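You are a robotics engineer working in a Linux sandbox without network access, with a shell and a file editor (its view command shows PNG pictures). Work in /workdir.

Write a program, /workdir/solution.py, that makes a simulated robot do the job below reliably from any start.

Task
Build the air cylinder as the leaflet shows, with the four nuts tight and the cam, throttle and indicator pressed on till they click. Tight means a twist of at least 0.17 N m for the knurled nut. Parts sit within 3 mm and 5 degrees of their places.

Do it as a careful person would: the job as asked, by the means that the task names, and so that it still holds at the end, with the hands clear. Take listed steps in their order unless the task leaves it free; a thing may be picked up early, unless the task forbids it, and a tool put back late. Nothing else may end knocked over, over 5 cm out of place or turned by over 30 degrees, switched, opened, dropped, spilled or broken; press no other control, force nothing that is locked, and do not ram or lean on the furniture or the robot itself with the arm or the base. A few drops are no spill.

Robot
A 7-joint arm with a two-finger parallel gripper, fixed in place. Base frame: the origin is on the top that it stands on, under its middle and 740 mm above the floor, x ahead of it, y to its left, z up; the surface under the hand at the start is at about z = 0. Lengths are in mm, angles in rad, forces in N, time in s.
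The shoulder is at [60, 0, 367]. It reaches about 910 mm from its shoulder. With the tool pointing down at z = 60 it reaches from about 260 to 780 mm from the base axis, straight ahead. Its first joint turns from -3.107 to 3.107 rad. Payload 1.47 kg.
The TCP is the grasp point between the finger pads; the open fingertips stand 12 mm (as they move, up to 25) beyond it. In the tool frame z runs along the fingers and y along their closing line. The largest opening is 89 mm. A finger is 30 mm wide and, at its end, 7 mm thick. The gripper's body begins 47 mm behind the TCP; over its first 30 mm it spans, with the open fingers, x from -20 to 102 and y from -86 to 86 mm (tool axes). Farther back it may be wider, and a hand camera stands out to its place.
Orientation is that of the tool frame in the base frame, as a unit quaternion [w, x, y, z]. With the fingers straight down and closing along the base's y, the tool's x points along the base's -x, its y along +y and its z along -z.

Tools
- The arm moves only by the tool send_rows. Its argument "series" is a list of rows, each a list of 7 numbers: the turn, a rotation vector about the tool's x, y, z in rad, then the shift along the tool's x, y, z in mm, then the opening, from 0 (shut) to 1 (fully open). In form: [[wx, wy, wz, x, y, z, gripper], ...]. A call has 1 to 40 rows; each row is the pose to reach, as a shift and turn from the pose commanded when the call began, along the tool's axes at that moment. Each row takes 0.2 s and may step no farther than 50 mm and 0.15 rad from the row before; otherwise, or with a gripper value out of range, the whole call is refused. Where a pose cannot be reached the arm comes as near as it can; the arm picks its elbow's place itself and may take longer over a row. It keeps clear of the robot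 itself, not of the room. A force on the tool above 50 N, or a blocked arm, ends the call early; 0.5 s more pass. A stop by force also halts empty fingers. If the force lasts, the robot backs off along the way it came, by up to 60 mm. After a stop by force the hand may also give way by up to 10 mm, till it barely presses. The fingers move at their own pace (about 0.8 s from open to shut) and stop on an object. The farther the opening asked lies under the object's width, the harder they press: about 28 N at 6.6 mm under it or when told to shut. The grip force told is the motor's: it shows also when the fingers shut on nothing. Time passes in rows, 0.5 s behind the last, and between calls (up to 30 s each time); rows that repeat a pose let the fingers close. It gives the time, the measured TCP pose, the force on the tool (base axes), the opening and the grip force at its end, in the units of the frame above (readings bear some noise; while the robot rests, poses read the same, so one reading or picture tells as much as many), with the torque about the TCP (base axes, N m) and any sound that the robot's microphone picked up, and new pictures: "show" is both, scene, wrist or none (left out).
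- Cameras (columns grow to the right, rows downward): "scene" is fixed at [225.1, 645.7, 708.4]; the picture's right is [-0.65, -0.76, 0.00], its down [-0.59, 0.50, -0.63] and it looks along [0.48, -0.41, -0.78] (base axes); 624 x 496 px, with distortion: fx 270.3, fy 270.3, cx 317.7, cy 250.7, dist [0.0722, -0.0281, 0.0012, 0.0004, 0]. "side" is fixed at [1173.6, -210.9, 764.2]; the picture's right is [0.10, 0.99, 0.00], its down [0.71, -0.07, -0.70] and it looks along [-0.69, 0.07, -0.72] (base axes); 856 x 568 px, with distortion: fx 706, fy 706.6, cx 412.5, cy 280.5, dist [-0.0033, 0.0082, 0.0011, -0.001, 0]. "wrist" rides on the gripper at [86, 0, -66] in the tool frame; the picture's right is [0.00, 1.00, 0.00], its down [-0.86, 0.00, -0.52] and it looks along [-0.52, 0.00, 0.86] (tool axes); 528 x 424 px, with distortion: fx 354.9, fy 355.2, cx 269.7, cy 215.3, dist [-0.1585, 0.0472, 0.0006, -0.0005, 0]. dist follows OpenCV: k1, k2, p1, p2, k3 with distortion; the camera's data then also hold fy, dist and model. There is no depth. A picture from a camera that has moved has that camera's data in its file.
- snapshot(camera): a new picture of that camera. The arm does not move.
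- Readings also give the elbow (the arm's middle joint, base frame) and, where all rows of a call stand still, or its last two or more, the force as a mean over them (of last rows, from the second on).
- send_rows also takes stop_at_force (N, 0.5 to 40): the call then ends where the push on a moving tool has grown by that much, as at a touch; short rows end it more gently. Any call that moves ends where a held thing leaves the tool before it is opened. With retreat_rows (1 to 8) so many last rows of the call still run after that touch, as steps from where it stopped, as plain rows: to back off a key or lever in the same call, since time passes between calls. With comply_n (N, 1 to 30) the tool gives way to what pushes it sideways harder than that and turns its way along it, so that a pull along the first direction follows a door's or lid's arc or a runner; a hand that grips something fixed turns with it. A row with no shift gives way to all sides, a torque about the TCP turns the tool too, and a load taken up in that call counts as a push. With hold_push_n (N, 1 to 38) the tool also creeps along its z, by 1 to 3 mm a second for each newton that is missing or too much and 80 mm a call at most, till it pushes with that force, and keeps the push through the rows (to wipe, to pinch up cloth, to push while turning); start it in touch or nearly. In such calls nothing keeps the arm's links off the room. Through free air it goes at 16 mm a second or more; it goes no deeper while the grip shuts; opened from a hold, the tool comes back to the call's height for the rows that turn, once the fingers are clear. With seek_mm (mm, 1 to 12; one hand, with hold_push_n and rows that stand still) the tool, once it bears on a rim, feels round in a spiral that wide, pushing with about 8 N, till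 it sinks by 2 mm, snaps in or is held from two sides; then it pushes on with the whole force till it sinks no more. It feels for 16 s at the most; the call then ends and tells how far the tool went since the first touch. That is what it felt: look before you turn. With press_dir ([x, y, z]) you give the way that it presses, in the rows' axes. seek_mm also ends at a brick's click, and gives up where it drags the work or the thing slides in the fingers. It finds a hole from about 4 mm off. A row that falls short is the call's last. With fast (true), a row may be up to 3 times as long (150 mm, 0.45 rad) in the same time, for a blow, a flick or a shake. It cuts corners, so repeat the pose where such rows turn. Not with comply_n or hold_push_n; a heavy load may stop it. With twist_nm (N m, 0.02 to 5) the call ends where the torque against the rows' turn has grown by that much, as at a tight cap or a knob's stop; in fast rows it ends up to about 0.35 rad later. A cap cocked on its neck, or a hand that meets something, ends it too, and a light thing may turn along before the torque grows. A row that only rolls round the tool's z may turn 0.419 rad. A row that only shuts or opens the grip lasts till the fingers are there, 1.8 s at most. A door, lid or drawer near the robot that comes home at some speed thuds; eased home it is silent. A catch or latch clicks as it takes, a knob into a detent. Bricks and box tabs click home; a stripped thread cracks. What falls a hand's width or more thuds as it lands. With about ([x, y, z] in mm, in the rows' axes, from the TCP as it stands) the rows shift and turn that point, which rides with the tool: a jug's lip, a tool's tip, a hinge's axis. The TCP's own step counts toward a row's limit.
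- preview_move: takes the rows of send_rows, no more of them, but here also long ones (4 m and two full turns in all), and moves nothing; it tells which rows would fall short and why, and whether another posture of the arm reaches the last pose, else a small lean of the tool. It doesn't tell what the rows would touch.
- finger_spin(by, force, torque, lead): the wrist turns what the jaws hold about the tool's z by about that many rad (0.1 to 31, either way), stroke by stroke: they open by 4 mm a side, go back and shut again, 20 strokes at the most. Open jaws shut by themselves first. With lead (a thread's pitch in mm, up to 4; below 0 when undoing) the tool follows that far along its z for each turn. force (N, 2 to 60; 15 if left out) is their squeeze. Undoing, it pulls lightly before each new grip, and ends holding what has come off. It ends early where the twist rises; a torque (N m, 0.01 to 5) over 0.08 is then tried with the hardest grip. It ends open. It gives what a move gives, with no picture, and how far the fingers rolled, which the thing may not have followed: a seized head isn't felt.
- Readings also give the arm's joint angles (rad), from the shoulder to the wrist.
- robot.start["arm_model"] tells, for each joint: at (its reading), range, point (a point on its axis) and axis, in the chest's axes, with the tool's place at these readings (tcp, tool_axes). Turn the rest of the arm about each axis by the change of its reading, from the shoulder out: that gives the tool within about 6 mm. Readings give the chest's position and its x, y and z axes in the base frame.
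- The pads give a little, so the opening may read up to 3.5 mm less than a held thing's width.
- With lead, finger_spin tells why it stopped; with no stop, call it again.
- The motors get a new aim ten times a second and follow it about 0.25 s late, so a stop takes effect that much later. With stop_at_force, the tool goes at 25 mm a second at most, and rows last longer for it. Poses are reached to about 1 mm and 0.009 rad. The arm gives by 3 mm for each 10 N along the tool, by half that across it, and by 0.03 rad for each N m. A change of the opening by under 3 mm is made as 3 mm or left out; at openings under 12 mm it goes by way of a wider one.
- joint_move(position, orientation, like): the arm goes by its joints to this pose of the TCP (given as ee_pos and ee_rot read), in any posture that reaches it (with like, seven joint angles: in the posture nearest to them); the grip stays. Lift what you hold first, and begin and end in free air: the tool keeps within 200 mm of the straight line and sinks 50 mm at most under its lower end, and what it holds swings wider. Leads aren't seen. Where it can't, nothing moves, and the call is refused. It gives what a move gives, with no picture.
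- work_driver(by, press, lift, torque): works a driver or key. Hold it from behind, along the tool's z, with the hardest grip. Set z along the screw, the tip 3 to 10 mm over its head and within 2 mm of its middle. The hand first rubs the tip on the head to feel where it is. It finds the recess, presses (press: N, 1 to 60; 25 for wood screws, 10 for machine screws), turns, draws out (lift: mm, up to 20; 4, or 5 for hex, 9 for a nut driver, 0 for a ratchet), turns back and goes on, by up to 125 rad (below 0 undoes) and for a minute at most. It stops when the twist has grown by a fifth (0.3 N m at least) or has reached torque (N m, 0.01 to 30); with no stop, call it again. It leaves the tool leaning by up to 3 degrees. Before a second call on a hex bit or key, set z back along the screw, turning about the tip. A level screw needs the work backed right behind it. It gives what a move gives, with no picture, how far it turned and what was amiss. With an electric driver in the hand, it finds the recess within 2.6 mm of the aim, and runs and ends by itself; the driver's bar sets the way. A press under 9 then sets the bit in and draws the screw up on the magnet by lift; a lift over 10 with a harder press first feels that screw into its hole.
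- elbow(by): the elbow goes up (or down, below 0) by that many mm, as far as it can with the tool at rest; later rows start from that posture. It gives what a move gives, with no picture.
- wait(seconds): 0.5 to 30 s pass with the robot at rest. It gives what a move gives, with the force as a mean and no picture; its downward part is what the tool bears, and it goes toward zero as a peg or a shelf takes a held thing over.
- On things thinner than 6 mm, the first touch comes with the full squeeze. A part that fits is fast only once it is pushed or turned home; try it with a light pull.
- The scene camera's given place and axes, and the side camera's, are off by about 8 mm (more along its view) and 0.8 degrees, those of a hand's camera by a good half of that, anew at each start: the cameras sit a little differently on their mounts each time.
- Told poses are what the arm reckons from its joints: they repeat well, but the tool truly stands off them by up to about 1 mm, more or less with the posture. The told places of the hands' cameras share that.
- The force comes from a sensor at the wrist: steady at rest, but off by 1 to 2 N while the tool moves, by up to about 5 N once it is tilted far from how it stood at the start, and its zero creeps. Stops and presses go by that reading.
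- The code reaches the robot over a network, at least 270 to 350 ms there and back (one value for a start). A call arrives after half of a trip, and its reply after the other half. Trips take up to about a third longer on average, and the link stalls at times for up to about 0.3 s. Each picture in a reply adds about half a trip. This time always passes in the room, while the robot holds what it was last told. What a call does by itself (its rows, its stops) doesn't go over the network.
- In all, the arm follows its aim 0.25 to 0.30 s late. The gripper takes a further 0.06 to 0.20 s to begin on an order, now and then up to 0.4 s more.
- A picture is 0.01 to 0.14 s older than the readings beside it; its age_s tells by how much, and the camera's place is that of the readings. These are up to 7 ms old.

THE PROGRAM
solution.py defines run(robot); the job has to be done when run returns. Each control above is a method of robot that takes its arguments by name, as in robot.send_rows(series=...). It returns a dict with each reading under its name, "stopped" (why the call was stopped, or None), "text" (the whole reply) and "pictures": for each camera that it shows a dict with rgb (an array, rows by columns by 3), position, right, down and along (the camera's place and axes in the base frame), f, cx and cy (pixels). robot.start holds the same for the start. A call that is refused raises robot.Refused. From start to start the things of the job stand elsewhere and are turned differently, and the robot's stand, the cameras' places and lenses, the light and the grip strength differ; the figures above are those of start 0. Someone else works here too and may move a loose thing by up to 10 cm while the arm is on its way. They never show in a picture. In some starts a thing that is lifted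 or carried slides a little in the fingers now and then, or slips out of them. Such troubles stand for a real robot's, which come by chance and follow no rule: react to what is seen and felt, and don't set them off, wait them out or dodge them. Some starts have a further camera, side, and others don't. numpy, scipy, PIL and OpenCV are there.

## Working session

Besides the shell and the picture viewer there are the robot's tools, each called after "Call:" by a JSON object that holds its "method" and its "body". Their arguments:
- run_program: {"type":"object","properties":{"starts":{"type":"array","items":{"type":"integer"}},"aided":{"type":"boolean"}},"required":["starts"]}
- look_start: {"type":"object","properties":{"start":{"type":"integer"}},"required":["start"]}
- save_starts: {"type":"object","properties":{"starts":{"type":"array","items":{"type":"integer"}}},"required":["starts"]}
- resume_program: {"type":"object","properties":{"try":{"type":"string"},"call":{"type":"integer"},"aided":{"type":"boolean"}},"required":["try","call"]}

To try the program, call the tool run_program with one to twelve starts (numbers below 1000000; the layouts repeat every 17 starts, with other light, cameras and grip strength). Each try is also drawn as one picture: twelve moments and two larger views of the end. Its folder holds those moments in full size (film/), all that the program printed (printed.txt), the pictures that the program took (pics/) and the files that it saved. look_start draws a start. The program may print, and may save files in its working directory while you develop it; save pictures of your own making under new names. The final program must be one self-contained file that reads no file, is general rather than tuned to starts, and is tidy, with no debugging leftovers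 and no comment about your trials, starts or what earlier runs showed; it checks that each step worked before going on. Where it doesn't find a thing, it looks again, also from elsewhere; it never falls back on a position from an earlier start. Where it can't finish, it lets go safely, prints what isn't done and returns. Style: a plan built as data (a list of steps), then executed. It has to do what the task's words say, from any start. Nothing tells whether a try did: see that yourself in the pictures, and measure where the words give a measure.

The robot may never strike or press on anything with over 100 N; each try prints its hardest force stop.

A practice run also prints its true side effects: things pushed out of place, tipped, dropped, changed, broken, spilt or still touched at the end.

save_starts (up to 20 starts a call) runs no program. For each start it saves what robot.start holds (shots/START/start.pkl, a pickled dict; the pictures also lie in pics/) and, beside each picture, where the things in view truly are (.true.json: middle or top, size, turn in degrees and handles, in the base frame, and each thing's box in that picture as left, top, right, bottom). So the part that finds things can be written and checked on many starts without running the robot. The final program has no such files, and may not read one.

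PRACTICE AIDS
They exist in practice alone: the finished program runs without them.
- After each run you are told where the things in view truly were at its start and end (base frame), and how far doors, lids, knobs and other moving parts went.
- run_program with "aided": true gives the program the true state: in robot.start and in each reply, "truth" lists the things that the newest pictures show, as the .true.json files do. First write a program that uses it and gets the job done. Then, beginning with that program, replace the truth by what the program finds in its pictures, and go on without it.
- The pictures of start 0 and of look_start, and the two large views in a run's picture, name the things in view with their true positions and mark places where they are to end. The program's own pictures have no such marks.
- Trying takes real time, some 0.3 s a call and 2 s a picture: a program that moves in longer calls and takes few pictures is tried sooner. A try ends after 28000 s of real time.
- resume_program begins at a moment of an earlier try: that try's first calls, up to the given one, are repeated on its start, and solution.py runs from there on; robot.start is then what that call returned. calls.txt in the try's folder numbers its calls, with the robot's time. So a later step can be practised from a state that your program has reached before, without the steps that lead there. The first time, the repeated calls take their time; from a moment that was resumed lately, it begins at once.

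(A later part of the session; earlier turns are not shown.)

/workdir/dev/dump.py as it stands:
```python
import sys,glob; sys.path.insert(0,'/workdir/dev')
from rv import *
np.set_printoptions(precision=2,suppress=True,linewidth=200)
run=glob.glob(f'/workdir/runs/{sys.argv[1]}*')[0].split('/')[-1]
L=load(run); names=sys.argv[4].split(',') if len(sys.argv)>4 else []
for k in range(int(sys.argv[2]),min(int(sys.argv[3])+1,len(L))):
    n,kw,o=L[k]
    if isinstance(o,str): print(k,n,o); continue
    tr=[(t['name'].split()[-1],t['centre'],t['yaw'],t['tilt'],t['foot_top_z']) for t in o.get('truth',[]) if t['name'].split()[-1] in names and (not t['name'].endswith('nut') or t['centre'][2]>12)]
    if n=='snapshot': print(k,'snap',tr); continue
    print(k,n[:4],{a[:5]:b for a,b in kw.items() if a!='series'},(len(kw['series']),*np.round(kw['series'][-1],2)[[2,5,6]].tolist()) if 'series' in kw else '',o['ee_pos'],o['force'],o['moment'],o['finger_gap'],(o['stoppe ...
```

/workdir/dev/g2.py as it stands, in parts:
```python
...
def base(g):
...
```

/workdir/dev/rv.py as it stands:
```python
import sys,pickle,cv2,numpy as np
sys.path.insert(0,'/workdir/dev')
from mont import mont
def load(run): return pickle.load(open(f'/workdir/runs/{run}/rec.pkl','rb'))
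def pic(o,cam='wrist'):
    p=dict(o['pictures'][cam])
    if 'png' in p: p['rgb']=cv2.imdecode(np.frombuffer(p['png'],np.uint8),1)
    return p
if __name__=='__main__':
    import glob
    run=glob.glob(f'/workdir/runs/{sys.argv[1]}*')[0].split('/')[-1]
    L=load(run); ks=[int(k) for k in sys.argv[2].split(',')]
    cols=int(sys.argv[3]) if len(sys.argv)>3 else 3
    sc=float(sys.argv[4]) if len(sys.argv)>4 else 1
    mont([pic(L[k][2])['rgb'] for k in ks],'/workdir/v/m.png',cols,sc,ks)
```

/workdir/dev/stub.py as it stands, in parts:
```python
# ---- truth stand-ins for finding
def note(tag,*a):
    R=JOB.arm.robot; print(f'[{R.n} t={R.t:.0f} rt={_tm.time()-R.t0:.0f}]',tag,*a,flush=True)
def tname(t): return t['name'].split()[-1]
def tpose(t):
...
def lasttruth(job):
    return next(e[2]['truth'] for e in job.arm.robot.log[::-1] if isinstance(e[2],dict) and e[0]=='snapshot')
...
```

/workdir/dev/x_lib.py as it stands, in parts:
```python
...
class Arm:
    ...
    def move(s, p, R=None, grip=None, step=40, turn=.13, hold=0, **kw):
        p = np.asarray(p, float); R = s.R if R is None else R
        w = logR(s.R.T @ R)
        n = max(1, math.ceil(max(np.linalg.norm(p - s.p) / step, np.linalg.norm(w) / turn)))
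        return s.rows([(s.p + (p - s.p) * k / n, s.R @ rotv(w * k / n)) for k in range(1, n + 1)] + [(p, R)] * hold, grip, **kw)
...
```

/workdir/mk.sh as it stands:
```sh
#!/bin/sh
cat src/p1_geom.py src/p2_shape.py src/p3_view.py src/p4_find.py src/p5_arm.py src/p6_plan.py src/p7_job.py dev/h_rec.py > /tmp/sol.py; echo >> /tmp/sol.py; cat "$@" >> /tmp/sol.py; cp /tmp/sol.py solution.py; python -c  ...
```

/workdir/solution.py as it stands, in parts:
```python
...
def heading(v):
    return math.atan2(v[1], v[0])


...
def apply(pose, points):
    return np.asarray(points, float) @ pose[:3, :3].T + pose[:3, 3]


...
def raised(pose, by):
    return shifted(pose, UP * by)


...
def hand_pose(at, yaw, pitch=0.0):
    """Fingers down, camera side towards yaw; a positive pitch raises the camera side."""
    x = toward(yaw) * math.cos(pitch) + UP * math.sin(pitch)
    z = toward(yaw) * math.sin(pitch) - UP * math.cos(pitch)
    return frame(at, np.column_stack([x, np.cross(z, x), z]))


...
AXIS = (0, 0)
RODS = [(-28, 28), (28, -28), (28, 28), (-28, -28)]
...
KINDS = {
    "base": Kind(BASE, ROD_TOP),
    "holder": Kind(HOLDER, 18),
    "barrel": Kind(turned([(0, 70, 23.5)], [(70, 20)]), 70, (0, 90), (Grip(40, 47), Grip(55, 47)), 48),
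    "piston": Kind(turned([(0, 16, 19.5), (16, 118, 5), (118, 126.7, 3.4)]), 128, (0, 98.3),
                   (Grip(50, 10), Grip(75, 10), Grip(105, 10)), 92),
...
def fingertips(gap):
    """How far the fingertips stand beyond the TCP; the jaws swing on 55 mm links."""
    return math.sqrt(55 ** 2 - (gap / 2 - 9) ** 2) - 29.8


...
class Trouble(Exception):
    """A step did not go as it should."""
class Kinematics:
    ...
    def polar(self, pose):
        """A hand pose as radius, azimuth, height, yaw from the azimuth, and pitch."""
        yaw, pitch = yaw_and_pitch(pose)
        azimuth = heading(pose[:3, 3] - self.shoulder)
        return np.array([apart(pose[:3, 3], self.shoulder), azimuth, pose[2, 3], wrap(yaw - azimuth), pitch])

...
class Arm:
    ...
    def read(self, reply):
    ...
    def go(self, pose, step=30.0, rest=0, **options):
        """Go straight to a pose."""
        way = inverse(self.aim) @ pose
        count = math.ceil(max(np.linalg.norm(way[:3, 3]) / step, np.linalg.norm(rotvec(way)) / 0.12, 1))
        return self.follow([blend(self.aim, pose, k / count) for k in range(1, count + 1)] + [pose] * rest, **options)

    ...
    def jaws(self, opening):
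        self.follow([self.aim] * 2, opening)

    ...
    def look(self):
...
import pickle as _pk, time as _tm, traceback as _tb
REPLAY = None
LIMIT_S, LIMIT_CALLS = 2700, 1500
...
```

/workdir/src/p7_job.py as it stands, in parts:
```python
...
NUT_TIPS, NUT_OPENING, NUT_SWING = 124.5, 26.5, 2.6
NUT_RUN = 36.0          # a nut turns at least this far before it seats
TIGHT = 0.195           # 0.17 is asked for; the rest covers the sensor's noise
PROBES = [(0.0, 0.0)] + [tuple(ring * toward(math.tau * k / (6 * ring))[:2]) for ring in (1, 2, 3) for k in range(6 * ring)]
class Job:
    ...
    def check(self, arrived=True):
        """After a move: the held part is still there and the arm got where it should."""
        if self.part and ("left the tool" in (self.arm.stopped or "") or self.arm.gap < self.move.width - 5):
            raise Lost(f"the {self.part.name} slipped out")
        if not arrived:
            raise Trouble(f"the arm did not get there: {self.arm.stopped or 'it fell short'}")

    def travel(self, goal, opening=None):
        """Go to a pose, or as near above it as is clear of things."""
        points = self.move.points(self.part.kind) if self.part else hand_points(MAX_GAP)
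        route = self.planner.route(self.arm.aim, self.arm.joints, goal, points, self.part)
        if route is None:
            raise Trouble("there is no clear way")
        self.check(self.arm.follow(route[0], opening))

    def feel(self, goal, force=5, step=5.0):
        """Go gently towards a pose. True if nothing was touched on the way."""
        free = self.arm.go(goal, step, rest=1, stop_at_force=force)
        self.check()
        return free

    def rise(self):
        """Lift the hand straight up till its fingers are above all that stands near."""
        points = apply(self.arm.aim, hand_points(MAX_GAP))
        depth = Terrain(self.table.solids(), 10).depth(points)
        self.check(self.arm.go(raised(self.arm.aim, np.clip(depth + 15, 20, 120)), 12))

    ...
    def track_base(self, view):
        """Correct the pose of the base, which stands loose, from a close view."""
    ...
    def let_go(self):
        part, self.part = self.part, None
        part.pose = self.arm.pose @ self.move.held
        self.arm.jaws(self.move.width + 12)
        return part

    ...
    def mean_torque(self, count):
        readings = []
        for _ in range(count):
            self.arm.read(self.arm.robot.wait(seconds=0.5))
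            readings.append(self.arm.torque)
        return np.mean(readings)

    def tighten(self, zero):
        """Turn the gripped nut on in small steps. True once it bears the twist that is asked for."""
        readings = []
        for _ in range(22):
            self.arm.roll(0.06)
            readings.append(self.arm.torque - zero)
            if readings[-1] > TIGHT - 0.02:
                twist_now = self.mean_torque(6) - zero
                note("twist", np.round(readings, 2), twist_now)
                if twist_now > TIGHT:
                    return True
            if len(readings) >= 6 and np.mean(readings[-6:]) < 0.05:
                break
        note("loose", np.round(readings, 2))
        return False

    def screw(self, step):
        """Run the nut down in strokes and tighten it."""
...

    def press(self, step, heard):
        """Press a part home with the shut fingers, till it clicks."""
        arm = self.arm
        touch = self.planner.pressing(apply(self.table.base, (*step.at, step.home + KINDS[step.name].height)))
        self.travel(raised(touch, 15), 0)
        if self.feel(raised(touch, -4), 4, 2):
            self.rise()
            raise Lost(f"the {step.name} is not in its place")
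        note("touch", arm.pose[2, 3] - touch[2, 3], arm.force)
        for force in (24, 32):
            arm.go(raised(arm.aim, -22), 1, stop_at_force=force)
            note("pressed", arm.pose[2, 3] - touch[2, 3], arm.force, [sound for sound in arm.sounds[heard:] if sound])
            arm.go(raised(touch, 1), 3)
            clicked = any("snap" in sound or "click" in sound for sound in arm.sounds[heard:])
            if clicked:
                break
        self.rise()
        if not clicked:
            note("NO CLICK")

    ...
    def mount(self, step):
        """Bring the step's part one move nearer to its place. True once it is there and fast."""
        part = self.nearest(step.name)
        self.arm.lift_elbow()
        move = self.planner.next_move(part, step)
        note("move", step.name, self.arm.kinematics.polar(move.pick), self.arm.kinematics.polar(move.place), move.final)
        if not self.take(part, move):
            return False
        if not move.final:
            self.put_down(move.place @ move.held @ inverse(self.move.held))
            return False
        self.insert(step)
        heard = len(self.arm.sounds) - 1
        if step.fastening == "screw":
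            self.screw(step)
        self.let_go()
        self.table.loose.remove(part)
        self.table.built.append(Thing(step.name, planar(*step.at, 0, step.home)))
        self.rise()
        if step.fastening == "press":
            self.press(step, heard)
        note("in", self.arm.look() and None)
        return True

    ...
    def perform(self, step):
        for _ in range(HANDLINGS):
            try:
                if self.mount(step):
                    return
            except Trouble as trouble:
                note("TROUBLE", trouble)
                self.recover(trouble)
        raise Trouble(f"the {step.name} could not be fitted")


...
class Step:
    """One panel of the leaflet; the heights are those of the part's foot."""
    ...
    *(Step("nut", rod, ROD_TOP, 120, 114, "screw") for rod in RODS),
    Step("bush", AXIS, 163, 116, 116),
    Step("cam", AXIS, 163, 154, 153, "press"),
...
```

View /workdir/v/m.png

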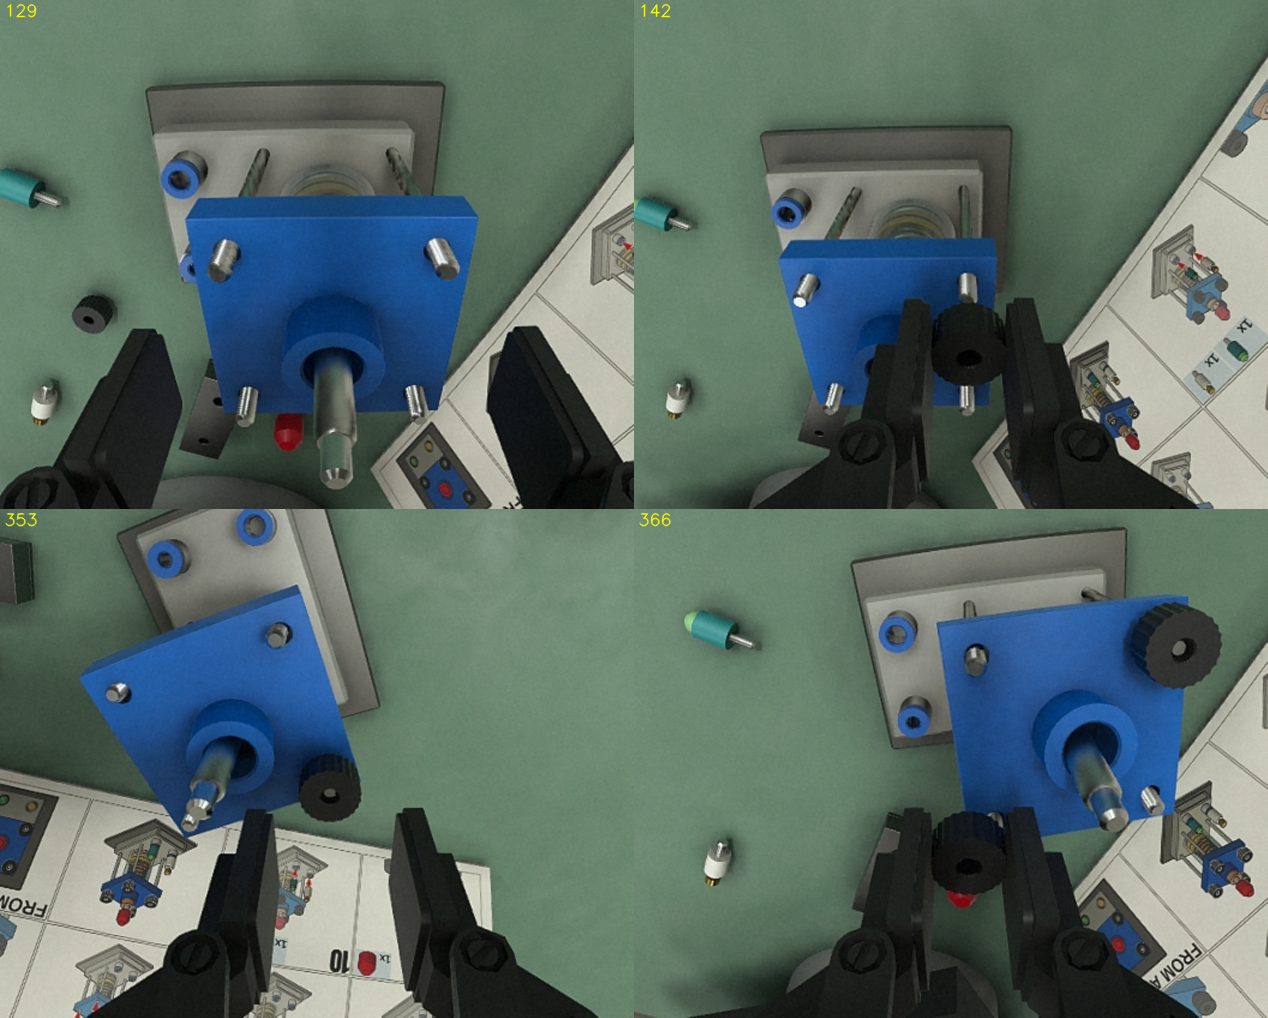

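```bash
cd /workdir && python - <<'E'
import re
s=open('src/p7_job.py').read()
a=s.index('    def tighten(self, zero):'); b=s.index('    def press(self, step, heard):')
s=s[:a]+'''    def over_nut(self, rod, roll):
        """The hand's pose round a nut that is on its rod."""
        middle = apply(self.table.base, (*rod, NUT_TIPS + fingertips(KINDS["nut"].grips[0].width)))
        return hand_pose(middle, heading(middle - self.arm.kinematics.shoulder) + roll)

    def run_down(self, step):
        """Turn the held nut down its rod in strokes, till it is just short of the cap."""
        arm, left = self.arm, NUT_RUN
        while True:
            before = arm.kinematics.polar(arm.aim)[3]
            seated = not arm.roll(min(before + NUT_SWING, left), opening=0, twist_nm=0.2)
            after = arm.kinematics.polar(arm.aim)[3]
            left -= before - after
            note("stroke", round(left, 1), arm.force, arm.torque, arm.gap, seated)
            self.check()
            if seated or left < 0.1:
                return
            arm.roll(after - NUT_SWING, opening=NUT_OPENING)
            arm.go(self.over_nut(step.at, NUT_SWING), 3)

    def twist_nut(self, rod):
        """Turn a nut on by a part of a turn. Tells how far it went till it bore the twist, or None if it did not."""
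        arm = self.arm
        outward = heading(apply(self.table.base, (*rod, 0)) - self.table.base[:3, 3])
        roll = (outward - arm.kinematics.polar(self.table.base)[1] + 0.4) % math.pi - 0.4
        around = self.over_nut(rod, roll)
        self.travel(raised(around, 25), NUT_OPENING + 6)
        self.track_base(arm.look())
        if not self.feel(self.over_nut(rod, roll)):
            raise Trouble("the hand does not get round the nut")
        zero = self.mean_torque(3)
        arm.jaws(0)
        borne = 0.0
        readings = []
        if not arm.roll(2.0, 0.08, twist_nm=0.13):
            note("seat", round(roll - arm.kinematics.polar(arm.aim)[3], 2), arm.torque - zero, arm.gap, arm.stopped)
            for _ in range(12):
                arm.roll(0.06)
                readings.append(arm.torque - zero)
                if arm.torque - zero > TIGHT:
                    borne = self.mean_torque(3) - zero
                    readings.append(-borne)
                    if borne > TIGHT:
                        break
        turned = roll - arm.kinematics.polar(arm.aim)[3]
        note("twist", rod, round(turned, 2), np.round(readings, 2), round(zero, 3), arm.force)
        arm.jaws(NUT_OPENING)
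        self.rise()
        return turned if borne > TIGHT else None

    def tighten(self, step):
        """Tighten the nuts crosswise, so that the cap stays level, till a whole round finds them all tight."""
        for _ in range(NUT_ROUNDS):
            turns = [self.twist_nut(rod) for rod in RODS]
            note("round", turns)
            if all(turn is not None and turn < NUT_GIVE for turn in turns):
                return True
        return True

'''+s[b:]
s=s.replace('''NUT_RUN = 36.0          # a nut turns at least this far before it seats
TIGHT = 0.195 ''','''NUT_RUN = 35.5          # a nut turns a little farther than this before it meets the cap
NUT_ROUNDS, NUT_GIVE = 4, 0.3
TIGHT = 0.21 ''')
s=s.replace("            self.screw(step)\n","            self.run_down(step)\n")
s=s.replace("                if self.mount(step):","                if self.tighten(step) if step.fastening == \"tighten\" else self.mount(step):")
s=s.replace('''    Step("bush",''','''    Step("nut", AXIS, 0, 0, 0, "tighten"),
    Step("bush",''')
s=s.replace("        self.arm.jaws(self.move.width + 12)\n","        self.arm.jaws(self.move.width + (5 if part.name == 'nut' else 12))\n")
open('src/p7_job.py','w').write(s)
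s=open('dev/stub.py').read()
s=s.replace("def note(tag,*a):\n","def note(tag,*a):\n    if tag=='twist': a=a+([(t['yaw'],t['tilt'],t['foot_top_z'][0]) for t in lasttruth(JOB) if tname(t) in('nut','cap','base')],)\n")
open('dev/stub.py','w').write(s)
E
./mk.sh dev/stub.py && sed -i 's/^REPLAY = None/REPLAY = ("016_start3",142)/' solution.py && grep -n "^14[0-4]" runs/016_start3/calls.txt | cut -c1-150
```

```text
140:140 269.1 s send_rows
141:141 271.8 s send_rows
142:142 272.1 s snapshot
143:143 273.7 s send_rows
144:144 275.9 s send_rows
```

Call:
{"method": "resume_program", "body": {"try": "016_start3", "call": 142, "aided": true}}

```text
start 3: the program ran to its end; ended at 972 s after 354 calls; force stops 1, the hardest at 54 N; side effects: none; picture: runs/017_start3/film.png
truly, at the start (base frame, mm): cylinder base middle [321.0, -223.0, 63.0], turned 158.0 degrees; cylinder barrel middle [486.0, -72.0, 35.0], turned 53.0 degrees; piston middle [553.0, -436.0, 64.0], turned -69.0 degrees; stop sleeve middle [602.0, -398.0, 10.0], turned 4.0 degrees; return spring middle [456.0, -273.0, 22.0], turned 143.0 degrees; front cap middle [674.0, -328.0, 18.0], turned 17.0 degrees; guide bush middle [508.0, -251.0, 12.0], turned -154.0 degrees; knurled nut middle [626.0, -198.0, 9.0], turned 26.0 degrees; knurled nut middle [298.0, -72.0, 9.0], turned -40.0 degrees; knurled nut middle [532.0, -123.0, 9.0], turned -6.0 degrees; knurled nut middle [431.0, -12.0, 9.0], turned 65.0 degrees; trip cam middle [148.0, -138.0, 12.0], turned -153.0 degrees; air throttle middle [241.0, 29.0, 9.0], turned 129.0 degrees; pressure indicator middle [381.0, -87.0, 8.0], turned 43.0 degrees; leaflet middle [144.0, -395.0, 133.0], turned 134.0 degrees; fitting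 holder middle [187.0, -95.0, 9.0], turned 135.0 degrees
truly, at the end (base frame, mm): cylinder base middle [341.0, -228.0, 63.0], turned 175.0 degrees; cylinder barrel middle [339.0, -243.0, 65.0], turned 58.0 degrees; piston middle [339.0, -243.0, 99.0], turned -7.0 degrees; stop sleeve middle [339.0, -243.0, 61.0], turned 66.0 degrees; return spring middle [339.0, -245.0, 73.0], turned -177.0 degrees; front cap middle [340.0, -243.0, 112.0], turned 85.0 degrees; guide bush middle [508.0, -251.0, 12.0], turned -154.0 degrees; knurled nut middle [370.0, -218.0, 122.0], turned 45.0 degrees; knurled nut middle [364.0, -273.0, 122.0], turned -86.0 degrees; knurled nut middle [314.0, -212.0, 122.0], turned 3.0 degrees; knurled nut middle [309.0, -268.0, 122.0], turned 28.0 degrees; trip cam middle [148.0, -138.0, 12.0], turned -153.0 degrees; air throttle middle [241.0, 29.0, 9.0], turned 129.0 degrees; pressure indicator middle [381.0, -87.0, 8.0], turned 43.0 degrees; leaflet middle [144.0, -395.0, 133.0], turned 134.0 degrees; fitting holder middle [187.0, -95.0, 9.0], turned 135.0 degrees
commanded pose is now the measured one
[428 t=878 rt=1141] twist (28, -28) 0.91 [0.16 0.18 0.14 0.13 0.11 0.19 0.19 0.18 0.17 0.1  0.1  0.06] 0.003 [0.8 1.1 0.4] [(158.0, 0, 0.0), (68.0, 0, 95.0), (28.0, 0, 114.0), (-102.0, 0, 114.0), (22.0, 0, 114.0), (60.0, 0, 114.0)]
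[432 t=883 rt=1147] base Fit(x=array([ 0.34,  0.1 , -0.  ]), match=0.7678571428571429, count=112)
[438 t=894 rt=1157] seat 0.49 -0.1 21.1 stopped in row 8: the torque grew by the amount asked; the commanded pose is now the measured one
[462 t=925 rt=1206] twist (28, 28) 1.19 [ 0.13  0.15  0.15  0.16  0.22 -0.07  0.26 -0.07  0.22 -0.09  0.21  0.22 -0.11  0.19  0.13  0.12] 0.0 [1.3 3.4 0.3] [(158.0, 0, 0.0), (68.0, 0, 95.0), (28.0, 0, 114.0), (-102.0, 0, 114.0), (-14.0, 0, 114.0), (60.0, 0, 114.0)]
[466 t=931 rt=1214] base Fit(x=array([ 0.2 ,  0.15, -0.01]), match=0.18189096450805664, count=288)
[467 t=933 rt=1217] TROUBLE the hand does not get round the nut
[470 t=938 rt=1221] base Fit(x=array([-0.51, -0.27, -0.01]), match=0.20093787511189778, count=120)
[471 t=940 rt=1223] TROUBLE the hand does not get round the nut
[474 t=943 rt=1225] base Fit(x=array([-0.84, -0.63,  0.01]), match=0.22748130851692253, count=143)
[475 t=945 rt=1227] TROUBLE the hand does not get round the nut
[478 t=948 rt=1231] base Fit(x=array([-0.7 , -0.75, -0.01]), match=0.16373814476860893, count=144)
[479 t=950 rt=1232] TROUBLE the hand does not get round the nut
[482 t=953 rt=1235] base Fit(x=array([-0.59, -0.38,  0.01]), match=0.23260882260988083, count=139)
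[483 t=955 rt=1237] TROUBLE the hand does not get round the nut
[486 t=958 rt=1239] base Fit(x=array([-1.06,  0.44, -0.  ]), match=0.17592236489960641, count=132)
[487 t=960 rt=1241] TROUBLE the hand does not get round the nut
[490 t=963 rt=1244] base Fit(x=array([-2.18,  0.18,  0.01]), match=0.19556920842606892, count=129)
[491 t=966 rt=1247] TROUBLE the hand does not get round the nut
[494 t=968 rt=1251] base Fit(x=array([ 0.12, -0.57, -0.01]), match=0.21108406240289862, count=132)
[495 t=970 rt=1252] TROUBLE the hand does not get round the nut
Traceback (most recent call last):
  File "solution.py", line 1354, in run
    JOB.perform(step); note('DONE',step.name,[(tname(t),t['centre'],t['tilt'],t['foot_top_z']) for t in lasttruth(JOB) if tname(t) in(step.name,'base') and t['centre'][2]>30])
    ~~~~~~~~~~~^^^^^^
  File "solution.py", line 1227, in perform
    raise Trouble(f"the {step.name} could not be fitted")
<run_path>.Trouble: the nut could not be fitted
```

```bash
cd /workdir && awk -F'[][ ]' '$2>=142' runs/017_start3/printed.txt | cut -c1-260 | grep -v -E "held|seen|low|\] H " | head -90
```

```text
[142 t=272 rt=6] base Fit(x=array([-0.21, -0.2 ,  0.  ]), match=0.7667174380049746, count=234)
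[144 t=282 rt=15] probe [0. 0.] [-27.86  27.92 119.8 ] [0.07 0.35 0.6 ]
[145 t=284 rt=21] stroke 32.5 [ 4.4  0.4 -3.3] 0.01 21.6 False
[148 t=294 rt=32] stroke 27.3 [ 2.  -0.4  0.2] 0.0 21.6 False
[151 t=303 rt=45] stroke 22.1 [ 1.8 -1.1 -0.4] 0.0 21.1 False
[154 t=312 rt=57] stroke 16.9 [ 2.6 -2.1 -0.1] 0.0 21.1 False
[157 t=321 rt=69] stroke 11.7 [0.2 1.3 0.8] -0.02 21.6 False
[160 t=330 rt=84] stroke 6.5 [ 2.5 -0.2 -0.3] -0.03 21.6 False
[163 t=339 rt=96] stroke 1.3 [0.2 1.1 0.6] 0.0 21.6 False
[166 t=346 rt=103] stroke -0.0 [ 0.8  0.1 -0.4] -0.02 21.6 False
[169 t=349 rt=106] in None
[169 t=349 rt=106] DONE nut [('base', [321.0, -223.0, 63.0], 0, [0.0, 126.0]), ('nut', [331.0, -274.0, 123.0], 0, [114.0, 131.0])]
[170 t=351 rt=106] move nut [487.76  -0.25  32.16   0.     0.  ] [311.82  -0.7  152.16   0.32   0.  ] True
[183 t=374 rt=122] base Fit(x=array([ 0.33,  0.16, -0.  ]), match=0.7163384097746048, count=261)
[185 t=378 rt=126] probe [0. 0.] [ 27.76 -28.16 119.9 ] [-0.39  0.17  0.6 ]
[186 t=381 rt=131] stroke 32.6 [ 1.4 -0.2 -2.5] -0.02 21.6 False
[189 t=390 rt=142] stroke 27.4 [0.6 0.4 0.7] -0.01 21.1 False
[192 t=399 rt=155] stroke 22.2 [-1.1 -0.4  1.1] 0.01 21.1 False
[195 t=409 rt=170] stroke 17.0 [ 2.6  0.1 -2.8] 0.0 21.1 False
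[198 t=419 rt=182] stroke 11.8 [1.9 0.3 0.3] -0.02 21.6 False
[201 t=429 rt=195] stroke 6.6 [ 2.1 -0.2  0.2] 0.01 21.6 False
[204 t=438 rt=210] stroke 1.4 [1.4 0.  0.4] 0.02 21.6 False
[207 t=445 rt=221] stroke -0.0 [3.  0.1 0.3] 0.01 21.6 False
[210 t=449 rt=226] in None
[210 t=449 rt=226] DONE nut [('base', [320.0, -223.0, 63.0], 0, [0.0, 126.0]), ('nut', [331.0, -273.0, 123.0], 0, [114.0, 131.0]), ('nut', [299.0, -200.0, 123.0], 0, [114.0, 131.0])]
[211 t=450 rt=227] move nut [371.19  -0.03  32.16   0.     0.  ] [333.31  -0.86 152.16   0.48   0.  ] True
[224 t=474 rt=247] base Fit(x=array([ 0.21, -0.39,  0.  ]), match=0.6860218986136014, count=122)
[226 t=478 rt=252] probe [0. 0.] [ 28.69  28.12 119.5 ] [-0.04  0.63  0.1 ]
[227 t=481 rt=260] stroke 32.4 [ 4.   0.7 -3.4] 0.0 21.6 False
[230 t=491 rt=276] stroke 27.2 [0.8 0.9 0.1] 0.02 21.6 False
[233 t=501 rt=298] stroke 22.0 [ 2.2 -0.1 -3.1] -0.02 21.1 False
[236 t=511 rt=323] stroke 16.8 [ 1.9 -0.4 -2.9] -0.02 21.1 False
[239 t=521 rt=339] stroke 11.6 [-1.3 -0.6 -0.3] 0.0 21.6 False
[242 t=531 rt=365] stroke 6.4 [ 2.2 -0.1 -2.2] -0.01 21.6 False
[245 t=542 rt=392] stroke 1.2 [ 0.7 -0.1 -0.1] 0.01 21.6 False
[248 t=549 rt=411] stroke -0.0 [0.9 1.2 0.3] 0.02 21.6 False
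[251 t=552 rt=416] in None
[251 t=552 rt=416] DONE nut [('base', [320.0, -223.0, 63.0], 0, [0.0, 126.0]), ('nut', [330.0, -273.0, 123.0], 0, [114.0, 131.0]), ('nut', [299.0, -200.0, 123.0], 0, [114.0, 131.0]), ('nut', [278.0, -252.0, 123.0], 0, [114.0, 131.0])]
[252 t=553 rt=417] move nut [599.63  -0.34  32.16  -0.     0.  ] [364.86  -0.65 152.16   0.27   0.  ] True
[265 t=577 rt=443] base Fit(x=array([ 0.15,  0.39, -0.  ]), match=0.7705220014846633, count=271)
[267 t=582 rt=451] probe [0. 0.] [-28.2 -28.1 120. ] [-0.41 -0.06  0.6 ]
[268 t=584 rt=468] stroke 32.6 [ 4.5  0.1 -4.6] 0.02 21.1 False
[271 t=594 rt=494] stroke 27.4 [ 1.9  0.4 -0.2] 0.01 21.1 False
[274 t=604 rt=514] stroke 22.2 [ 2.4 -0.3 -3.1] 0.02 21.6 False
[277 t=615 rt=534] stroke 17.0 [ 1.9 -0.1 -0.4] 0.03 21.6 False
[280 t=625 rt=552] stroke 11.8 [0.8 0.7 0.2] -0.02 21.6 False
[283 t=635 rt=575] stroke 6.6 [ 1.8 -0.3 -0.9] -0.01 21.6 False
[286 t=645 rt=598] stroke 1.4 [ 2.7 -0.6 -0.3] 0.02 21.6 False
[289 t=654 rt=611] stroke -0.0 [ 0.3  0.5 -0.1] -0.02 22.1 False
[292 t=656 rt=618] in None
[292 t=656 rt=618] DONE nut [('base', [320.0, -223.0, 63.0], 0, [0.0, 126.0]), ('nut', [351.0, -221.0, 123.0], 0, [114.0, 131.0]), ('nut', [330.0, -273.0, 123.0], 0, [114.0, 131.0]), ('nut', [299.0, -200.0, 123.0], 0, [114.0, 131.0]), ('nut', [278.0, -252.0, 1
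[294 t=660 rt=622] base Fit(x=array([0.02, 0.37, 0.01]), match=0.8891043296227088, count=104)
[300 t=675 rt=665] twist (-28, 28) 2.0 [] 0.003 [0.5 1.  0.2] [(158.0, 0, 0.0), (68.0, 0, 95.0), (144.0, 0, 114.0), (81.0, 0, 114.0), (111.0, 0, 114.0), (171.0, 0, 114.0)]
[303 t=680 rt=680] TROUBLE the arm did not get there: stopped in row 7: the force on the tool passed its limit at 54 N (the readings are from after the stop); the commanded pose is now the measured one
[306 t=684 rt=695] base Fit(x=array([-0.06, -0.17, -0.  ]), match=0.870652151579904, count=101)
[312 t=697 rt=726] seat 0.94 -0.06999999999999999 21.1 stopped in row 14: the torque grew by the amount asked; the commanded pose is now the measured one
[333 t=724 rt=852] twist (-28, 28) 1.65 [ 0.11  0.14  0.16  0.14  0.14  0.18  0.22 -0.09  0.26 -0.13  0.22 -0.1   0.19  0.18  0.15] 0.01 [ 0.7  0.9 -0.1] [(158.0, 0, 0.0), (68.0, 0, 95.0), (143.0, 0, 114.0), (-33.0, 0, 114.0), (112.0, 0, 114.0), (171.0, 0, 114
[337 t=731 rt=870] base Fit(x=array([ 1.25, -0.42, -0.01]), match=0.6678379603794643, count=364)
[343 t=744 rt=895] seat 0.87 -0.03666666666666667 22.1 stopped in row 13: the torque grew by the amount asked; the commanded pose is now the measured one
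[355 t=759 rt=959] twist (28, -28) 1.59 [0.08 0.06 0.08 0.07 0.08 0.08 0.07 0.09 0.09 0.12 0.09 0.13] -0.003 [ 3.4 -1.5  0.1] [(158.0, 0, 0.0), (68.0, 0, 95.0), (143.0, 0, 114.0), (-102.0, 0, 114.0), (112.0, 0, 114.0), (171.0, 0, 114.0)]
[359 t=764 rt=965] base Fit(x=array([-0.3 ,  0.44, -0.01]), match=0.697659829083611, count=136)
[365 t=778 rt=994] twist (28, 28) 2.0 [] 0.007 [3.3 0.5 0.1] [(158.0, 0, 0.0), (68.0, 0, 95.0), (143.0, 0, 114.0), (-102.0, 0, 114.0), (22.0, 0, 114.0), (171.0, 0, 114.0)]
[369 t=785 rt=1007] base Fit(x=array([-0.09, -0.32,  0.01]), match=0.6161988474690495, count=313)
[375 t=800 rt=1028] twist (-28, -28) 2.0 [] 0.01 [ 3.1 -0.4 -0.4] [(158.0, 0, 0.0), (68.0, 0, 95.0), (143.0, 0, 114.0), (-102.0, 0, 114.0), (22.0, 0, 114.0), (60.0, 0, 114.0)]
[377 t=803 rt=1031] round [None, None, None, None]
[379 t=810 rt=1035] base Fit(x=array([-0.43,  0.34,  0.01]), match=0.8649463831821335, count=107)
[385 t=820 rt=1043] seat 0.02 -0.14333333333333334 22.1 stopped in row 3: the torque grew by the amount asked; the commanded pose is now the measured one
[406 t=847 rt=1095] twist (-28, 28) 0.73 [ 0.17  0.12  0.09  0.04  0.18  0.26 -0.15  0.23 -0.11  0.24 -0.09  0.19  0.15  0.11  0.09] 0.003 [3.3 0.1 0.6] [(158.0, 0, 0.0), (68.0, 0, 95.0), (28.0, 0, 114.0), (-102.0, 0, 114.0), (22.0, 0, 114.0), (60.0, 0, 114.0)
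[410 t=852 rt=1102] base Fit(x=array([ 0.46, -0.28, -0.01]), match=0.6198917511970766, count=341)
[416 t=862 rt=1111] seat 0.19 -0.06333333333333332 21.6 stopped in row 4: the torque grew by the amount asked; the commanded pose is now the measured one
[428 t=878 rt=1141] twist (28, -28) 0.91 [0.16 0.18 0.14 0.13 0.11 0.19 0.19 0.18 0.17 0.1  0.1  0.06] 0.003 [0.8 1.1 0.4] [(158.0, 0, 0.0), (68.0, 0, 95.0), (28.0, 0, 114.0), (-102.0, 0, 114.0), (22.0, 0, 114.0), (60.0, 0, 114.0)]
[432 t=883 rt=1147] base Fit(x=array([ 0.34,  0.1 , -0.  ]), match=0.7678571428571429, count=112)
[438 t=894 rt=1157] seat 0.49 -0.1 21.1 stopped in row 8: the torque grew by the amount asked; the commanded pose is now the measured one
[462 t=925 rt=1206] twist (28, 28) 1.19 [ 0.13  0.15  0.15  0.16  0.22 -0.07  0.26 -0.07  0.22 -0.09  0.21  0.22 -0.11  0.19  0.13  0.12] 0.0 [1.3 3.4 0.3] [(158.0, 0, 0.0), (68.0, 0, 95.0), (28.0, 0, 114.0), (-102.0, 0, 114.0), (-14.0, 0, 114.0), (60.0, 0, 11
[466 t=931 rt=1214] base Fit(x=array([ 0.2 ,  0.15, -0.01]), match=0.18189096450805664, count=288)
[467 t=933 rt=1217] TROUBLE the hand does not get round the nut
[470 t=938 rt=1221] base Fit(x=array([-0.51, -0.27, -0.01]), match=0.20093787511189778, count=120)
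[471 t=940 rt=1223] TROUBLE the hand does not get round the nut
[474 t=943 rt=1225] base Fit(x=array([-0.84, -0.63,  0.01]), match=0.22748130851692253, count=143)
[475 t=945 rt=1227] TROUBLE the hand does not get round the nut
[478 t=948 rt=1231] base Fit(x=array([-0.7 , -0.75, -0.01]), match=0.16373814476860893, count=144)
[479 t=950 rt=1232] TROUBLE the hand does not get round the nut
[482 t=953 rt=1235] base Fit(x=array([-0.59, -0.38,  0.01]), match=0.23260882260988083, count=139)
[483 t=955 rt=1237] TROUBLE the hand does not get round the nut
[486 t=958 rt=1239] base Fit(x=array([-1.06,  0.44, -0.  ]), match=0.17592236489960641, count=132)
[487 t=960 rt=1241] TROUBLE the hand does not get round the nut
[490 t=963 rt=1244] base Fit(x=array([-2.18,  0.18,  0.01]), match=0.19556920842606892, count=129)
[491 t=966 rt=1247] TROUBLE the hand does not get round the nut
[494 t=968 rt=1251] base Fit(x=array([ 0.12, -0.57, -0.01]), match=0.21108406240289862, count=132)
[495 t=970 rt=1252] TROUBLE the hand does not get round the nut
```

```bash
cd /workdir && python dev/dump.py 017_start3 388 470 cap,base,nut | cut -c1-330
```

```text
388 send {} (2, 0.06, 0.0, 0.0) [329.7, -272.0, 149.2] [0.5, 0.9, 0.3] [-0.11, 0.04, 0.09] 21.6  
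389 send {} (2, 0.06, 0.0, 0.0) [329.8, -271.9, 149.1] [0.5, 1.1, 0.4] [-0.1, 0.0, 0.04] 21.6  
390 send {} (2, 0.06, 0.0, 0.0) [329.8, -271.8, 149.1] [0.5, 0.8, 0.2] [-0.09, 0.04, 0.18] 21.1  
391 send {} (2, 0.06, 0.0, 0.0) [329.8, -271.5, 149.1] [0.8, 0.7, 0.1] [-0.09, 0.12, 0.26] 21.6  
392 wait {'secon': 0.5}  [329.8, -271.5, 149.1] [0.6, 1.6, 0.1] [-0.16, 0.06, 0.13] 21.6  
393 wait {'secon': 0.5}  [329.8, -271.5, 149.1] [1.6, 0.6, 0.1] [-0.1, 0.16, 0.19] 21.6  
394 wait {'secon': 0.5}  [329.8, -271.5, 149.1] [0.9, 1.4, 0.2] [-0.07, 0.16, 0.15] 21.6  
395 send {} (2, 0.06, 0.0, 0.0) [329.8, -272.3, 149.2] [0.5, 2.5, 0.2] [-0.08, -0.05, 0.23] 21.6  
396 wait {'secon': 0.5}  [329.8, -272.3, 149.2] [-0.6, 4.1, 2.8] [-0.01, 0.03, 0.08] 21.6  
397 wait {'secon': 0.5}  [329.8, -272.3, 149.2] [1.1, 2.5, 0.1] [-0.06, 0.13, 0.13] 21.6  
398 wait {'secon': 0.5}  [329.8, -272.3, 149.2] [1.4, 2.3, 0.2] [-0.02, 0.18, 0.12] 21.6  
399 send {} (2, 0.06, 0.0, 0.0) [329.8, -272.6, 149.2] [0.5, 1.2, 0.2] [-0.14, 0.1, 0.24] 22.1  
400 wait {'secon': 0.5}  [329.8, -272.6, 149.2] [0.6, 0.5, 0.2] [-0.17, 0.01, 0.12] 22.1  
401 wait {'secon': 0.5}  [329.8, -272.6, 149.2] [0.1, 1.3, 0.4] [-0.13, 0.14, 0.07] 22.1  
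402 wait {'secon': 0.5}  [329.8, -272.6, 149.2] [1.3, 0.4, 0.3] [-0.17, 0.16, 0.08] 22.1  
403 send {} (2, 0.06, 0.0, 0.0) [329.8, -272.5, 149.2] [0.7, 0.9, 0.3] [-0.12, 0.09, 0.19] 22.1  
404 send {} (2, 0.06, 0.0, 0.0) [329.9, -272.5, 149.2] [0.3, 1.2, 0.3] [-0.17, 0.02, 0.15] 22.1  
405 send {} (2, 0.06, 0.0, 0.0) [329.9, -272.4, 149.2] [0.5, 1.0, 0.8] [-0.08, 0.08, 0.11] 22.1  
406 send {} (2, 0.06, 0.0, 0.0) [329.9, -272.4, 149.2] [3.3, 0.1, 0.6] [-0.12, 0.05, 0.09] 21.6  
407 send {} (2, 0.0, 0.0, 0.3) [329.8, -272.5, 149.1] [0.3, 0.7, 0.2] [-0.18, 0.08, 0.02] 26.9  
408 send {} (2, 0.0, -20.0, 0.3) [330.1, -271.9, 169.3] [0.3, 0.7, -0.1] [-0.09, 0.05, 0.0] 26.9  
409 send {} (7, -0.84, -5.23, 0.37) [297.9, -200.1, 174.5] [0.4, 1.1, -0.1] [-0.15, 0.07, 0.02] 32.8  
410 snap [('base', [320.0, -223.0, 63.0], 158.0, 0, [0.0, 126.0]), ('cap', [315.0, -237.0, 112.0], 68.0, 0, [95.0, 130.0]), ('nut', [351.0, -221.0, 122.0], 28.0, 0, [114.0, 131.0]), ('nut', [330.0, -273.0, 122.0], -102.0, 0, [114.0, 131.0]), ('nut', [299.0, -200.0, 123.0], 22.0, 0, [114.0, 131.0]), ('nut', [278.0, -252.0, 122.0]
411 send {'stop_': 5} (6, -0.0, 24.95, 0.37) [297.6, -199.9, 149.8] [0.4, 0.4, -0.1] [-0.05, 0.06, 0.01] 32.8  
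412 wait {'secon': 0.5}  [297.6, -199.9, 149.8] [0.4, 0.5, 0.0] [-0.06, 0.06, 0.01] 32.8  
413 wait {'secon': 0.5}  [297.6, -199.9, 149.8] [0.4, 0.5, -0.2] [-0.06, 0.06, 0.0] 32.8  
414 wait {'secon': 0.5}  [297.6, -199.9, 149.8] [0.4, 0.5, -0.1] [-0.07, 0.05, 0.0] 32.8  
415 send {} (2, 0.0, 0.0, 0.0) [298.2, -199.8, 149.9] [2.6, 2.5, 0.2] [-0.1, 0.02, 0.05] 22.1  
416 send {'twist': 0.13} (26, 2.0, 0.0, 0.0) [298.3, -200.0, 149.8] [1.5, -0.3, 0.1] [-0.05, 0.02, -0.06] 21.6 stopped in row 4: the torque g 
417 send {} (2, 0.06, 0.0, 0.0) [298.3, -199.9, 149.8] [1.5, -0.3, 0.3] [-0.13, 0.21, 0.16] 21.6  
418 send {} (2, 0.06, 0.0, 0.0) [298.4, -199.9, 149.8] [1.3, 0.9, 0.2] [-0.14, 0.1, 0.18] 21.6  
419 send {} (2, 0.06, 0.0, 0.0) [298.4, -199.9, 149.8] [-0.2, 0.9, 1.1] [-0.11, -0.09, 0.14] 21.6  
420 send {} (2, 0.06, 0.0, 0.0) [298.4, -199.9, 149.7] [0.0, 1.0, 1.6] [-0.09, 0.12, 0.13] 21.6  
421 send {} (2, 0.06, 0.0, 0.0) [298.4, -199.9, 149.7] [0.6, 0.3, 0.4] [-0.1, -0.04, 0.11] 22.1  
422 send {} (2, 0.06, 0.0, 0.0) [298.4, -199.9, 149.7] [0.5, -0.1, 0.4] [-0.06, 0.06, 0.19] 22.1  
423 send {} (2, 0.06, 0.0, 0.0) [298.5, -199.8, 149.7] [0.7, 1.4, 1.1] [-0.12, 0.02, 0.19] 22.1  
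424 send {} (2, 0.06, 0.0, 0.0) [298.5, -199.7, 149.7] [0.0, 0.9, 0.8] [-0.05, 0.04, 0.18] 22.1  
425 send {} (2, 0.06, 0.0, 0.0) [298.6, -199.5, 149.7] [0.2, 0.7, 0.1] [-0.1, 0.02, 0.17] 22.1  
426 send {} (2, 0.06, 0.0, 0.0) [298.7, -199.6, 149.7] [0.5, 1.2, 0.5] [-0.11, -0.04, 0.1] 22.1  
427 send {} (2, 0.06, 0.0, 0.0) [298.7, -199.6, 149.7] [0.3, 0.5, 0.3] [-0.06, 0.02, 0.1] 21.6  
428 send {} (2, 0.06, 0.0, 0.0) [298.9, -199.4, 149.5] [0.8, 1.1, 0.4] [-0.03, 0.04, 0.06] 21.6  
429 send {} (2, 0.0, 0.0, 0.3) [297.9, -198.9, 149.6] [0.0, 0.6, 0.1] [-0.07, 0.01, 0.0] 26.4  
430 send {} (2, 0.0, -20.0, 0.3) [298.1, -199.8, 170.4] [0.2, 0.5, 0.3] [-0.05, 0.03, 0.0] 26.4  
431 send {} (7, 0.84, -4.5, 0.37) [276.6, -251.5, 174.3] [0.6, 0.9, -0.1] [-0.11, 0.1, 0.0] 32.3  
432 snap [('base', [320.0, -223.0, 63.0], 158.0, 0, [0.0, 126.0]), ('cap', [315.0, -237.0, 112.0], 68.0, 0, [95.0, 130.0]), ('nut', [351.0, -221.0, 122.0], 28.0, 0, [114.0, 131.0]), ('nut', [330.0, -273.0, 122.0], -102.0, 0, [114.0, 131.0]), ('nut', [299.0, -200.0, 122.0], -14.0, 0, [114.0, 131.0]), ('nut', [278.0, -252.0, 122.0
433 send {'stop_': 5} (6, -0.0, 24.89, 0.37) [276.2, -251.6, 150.1] [0.5, 0.6, 0.2] [-0.08, 0.08, 0.01] 32.3  
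434 wait {'secon': 0.5}  [276.3, -251.6, 150.1] [0.5, 0.7, 0.0] [-0.1, 0.07, 0.0] 32.3  
435 wait {'secon': 0.5}  [276.3, -251.6, 150.1] [0.6, 0.7, 0.2] [-0.09, 0.09, 0.0] 32.3  
436 wait {'secon': 0.5}  [276.3, -251.6, 150.1] [0.6, 0.7, 0.2] [-0.09, 0.09, 0.0] 32.3  
437 send {} (2, 0.0, 0.0, 0.0) [276.5, -252.1, 150.4] [1.4, -1.8, 0.1] [-0.11, 0.05, -0.02] 21.1  
438 send {'twist': 0.13} (26, 2.0, 0.0, 0.0) [276.5, -251.5, 150.3] [0.4, -0.6, 1.3] [-0.06, 0.03, -0.1] 21.1 stopped in row 8: the torque g 
439 send {} (2, 0.06, 0.0, 0.0) [276.5, -251.4, 150.3] [0.0, 0.6, 0.4] [-0.1, 0.0, 0.13] 21.1  
440 send {} (2, 0.06, 0.0, 0.0) [276.5, -251.4, 150.3] [0.5, 0.4, 0.4] [-0.08, 0.02, 0.15] 21.1  
441 send {} (2, 0.06, 0.0, 0.0) [276.5, -251.3, 150.3] [0.1, 1.2, 0.1] [-0.18, 0.0, 0.15] 21.1  
442 send {} (2, 0.06, 0.0, 0.0) [276.6, -251.2, 150.3] [0.6, 1.2, 0.2] [-0.18, 0.06, 0.16] 21.1  
443 send {} (2, 0.06, 0.0, 0.0) [276.7, -251.2, 150.3] [0.0, 1.0, 0.8] [-0.05, -0.01, 0.22] 21.6  
444 wait {'secon': 0.5}  [276.7, -251.2, 150.3] [0.5, 0.8, 0.3] [-0.09, 0.07, 0.07] 21.6  
445 wait {'secon': 0.5}  [276.7, -251.2, 150.3] [0.6, 0.9, 0.5] [-0.07, 0.01, 0.09] 21.6  
446 wait {'secon': 0.5}  [276.7, -251.2, 150.3] [0.6, 0.2, 0.3] [-0.22, 0.1, 0.04] 21.6  
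447 send {} (2, 0.06, 0.0, 0.0) [276.6, -251.2, 150.0] [1.1, 0.1, 0.3] [-0.04, 0.08, 0.26] 21.6  
448 wait {'secon': 0.5}  [276.6, -251.2, 149.9] [1.3, 0.5, 0.3] [-0.13, 0.16, 0.12] 21.6  
449 wait {'secon': 0.5}  [276.6, -251.2, 149.9] [0.9, 0.6, 0.3] [-0.02, 0.05, 0.04] 21.6  
450 wait {'secon': 0.5}  [276.5, -251.2, 149.9] [0.7, 0.0, 0.2] [0.0, 0.06, 0.04] 21.6  
451 send {} (2, 0.06, 0.0, 0.0) [276.6, -251.1, 149.9] [0.8, 0.2, 0.2] [-0.11, 0.1, 0.22] 21.6  
452 wait {'secon': 0.5}  [276.6, -251.1, 149.9] [0.1, -0.2, 0.2] [-0.05, 0.03, 0.06] 21.6  
453 wait {'secon': 0.5}  [276.6, -251.1, 149.9] [0.7, 0.9, 0.4] [-0.12, 0.1, 0.14] 21.6  
454 wait {'secon': 0.5}  [276.6, -251.1, 149.9] [0.6, 0.5, 0.2] [-0.14, 0.1, 0.06] 21.6  
455 send {} (2, 0.06, 0.0, 0.0) [276.6, -251.0, 149.9] [0.7, 0.6, 0.0] [-0.06, 0.07, 0.21] 21.6  
456 send {} (2, 0.06, 0.0, 0.0) [276.6, -251.0, 149.9] [0.3, 3.4, 1.3] [-0.07, 0.03, 0.22] 22.1  
457 wait {'secon': 0.5}  [276.6, -251.0, 149.9] [0.4, 3.7, 1.0] [-0.04, -0.04, 0.12] 22.1  
458 wait {'secon': 0.5}  [276.6, -251.0, 149.9] [0.4, 3.5, 0.9] [-0.06, -0.01, 0.08] 22.1  
459 wait {'secon': 0.5}  [276.6, -251.0, 149.9] [0.4, 3.6, 0.9] [-0.04, -0.01, 0.13] 22.1  
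460 send {} (2, 0.06, 0.0, 0.0) [276.8, -251.0, 150.0] [2.9, 1.0, 0.0] [-0.08, -0.01, 0.19] 22.1  
461 send {} (2, 0.06, 0.0, 0.0) [276.5, -250.7, 149.9] [0.9, 3.4, 0.7] [-0.02, -0.02, 0.13] 22.1  
462 send {} (2, 0.06, 0.0, 0.0) [276.8, -251.0, 149.9] [1.3, 3.4, 0.3] [-0.05, -0.05, 0.12] 22.1  
463 send {} (2, 0.0, 0.0, 0.3) [276.3, -251.4, 149.9] [-0.1, 0.9, 0.0] [-0.12, 0.01, 0.0] 26.9  
464 send {} (4, 0.0, -39.24, 0.3) [275.9, -252.0, 189.4] [0.0, 0.6, -0.1] [-0.08, 0.02, -0.01] 26.9  
465 send {} (11, -1.4, 14.71, 0.37) [347.2, -224.7, 175.2] [-5.7, -6.3, 2.3] [-0.12, 0.02, 0.04] 34.7  
466 snap [('base', [345.0, -217.0, 75.0], 174.0, 10, [-1.0, 152.0]), ('cap', [347.0, -225.0, 126.0], 85.0, 10, [101.0, 152.0]), ('nut', [378.0, -198.0, 130.0], 44.0, 10, [119.0, 141.0]), ('nut', [373.0, -253.0, 139.0], -86.0, 10, [128.0, 150.0]), ('nut', [322.0, -192.0, 133.0], 2.0, 10, [122.0, 144.0]), ('nut', [317.0, -247.0, 1
467 send {'stop_': 5} (6, 0.0, 25.0, 0.37) [348.7, -225.3, 174.3] [0.2, 0.3, 0.2] [-0.05, 0.02, 0.0] 34.4 stopped in row 2: the force on 
468 send {} (2, 0.0, -20.0, 0.37) [347.7, -225.4, 194.5] [0.1, 0.7, 0.6] [-0.09, 0.03, 0.0] 32.8  
469 send {} (12, -1.44, 19.7, 0.37) [328.4, -272.9, 174.6] [0.3, 0.6, 0.7] [-0.09, 0.05, -0.01] 32.8  
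470 snap [('base', [341.0, -228.0, 63.0], 175.0, 0, [0.0, 126.0]), ('cap', [340.0, -243.0, 112.0], 85.0, 0, [95.0, 130.0]), ('nut', [370.0, -218.0, 122.0], 45.0, 0, [114.0, 131.0]), ('nut', [364.0, -273.0, 122.0], -86.0, 0, [114.0, 131.0]), ('nut', [314.0, -212.0, 122.0], 3.0, 0, [114.0, 131.0]), ('nut', [309.0, -268.0, 122.0], 
```

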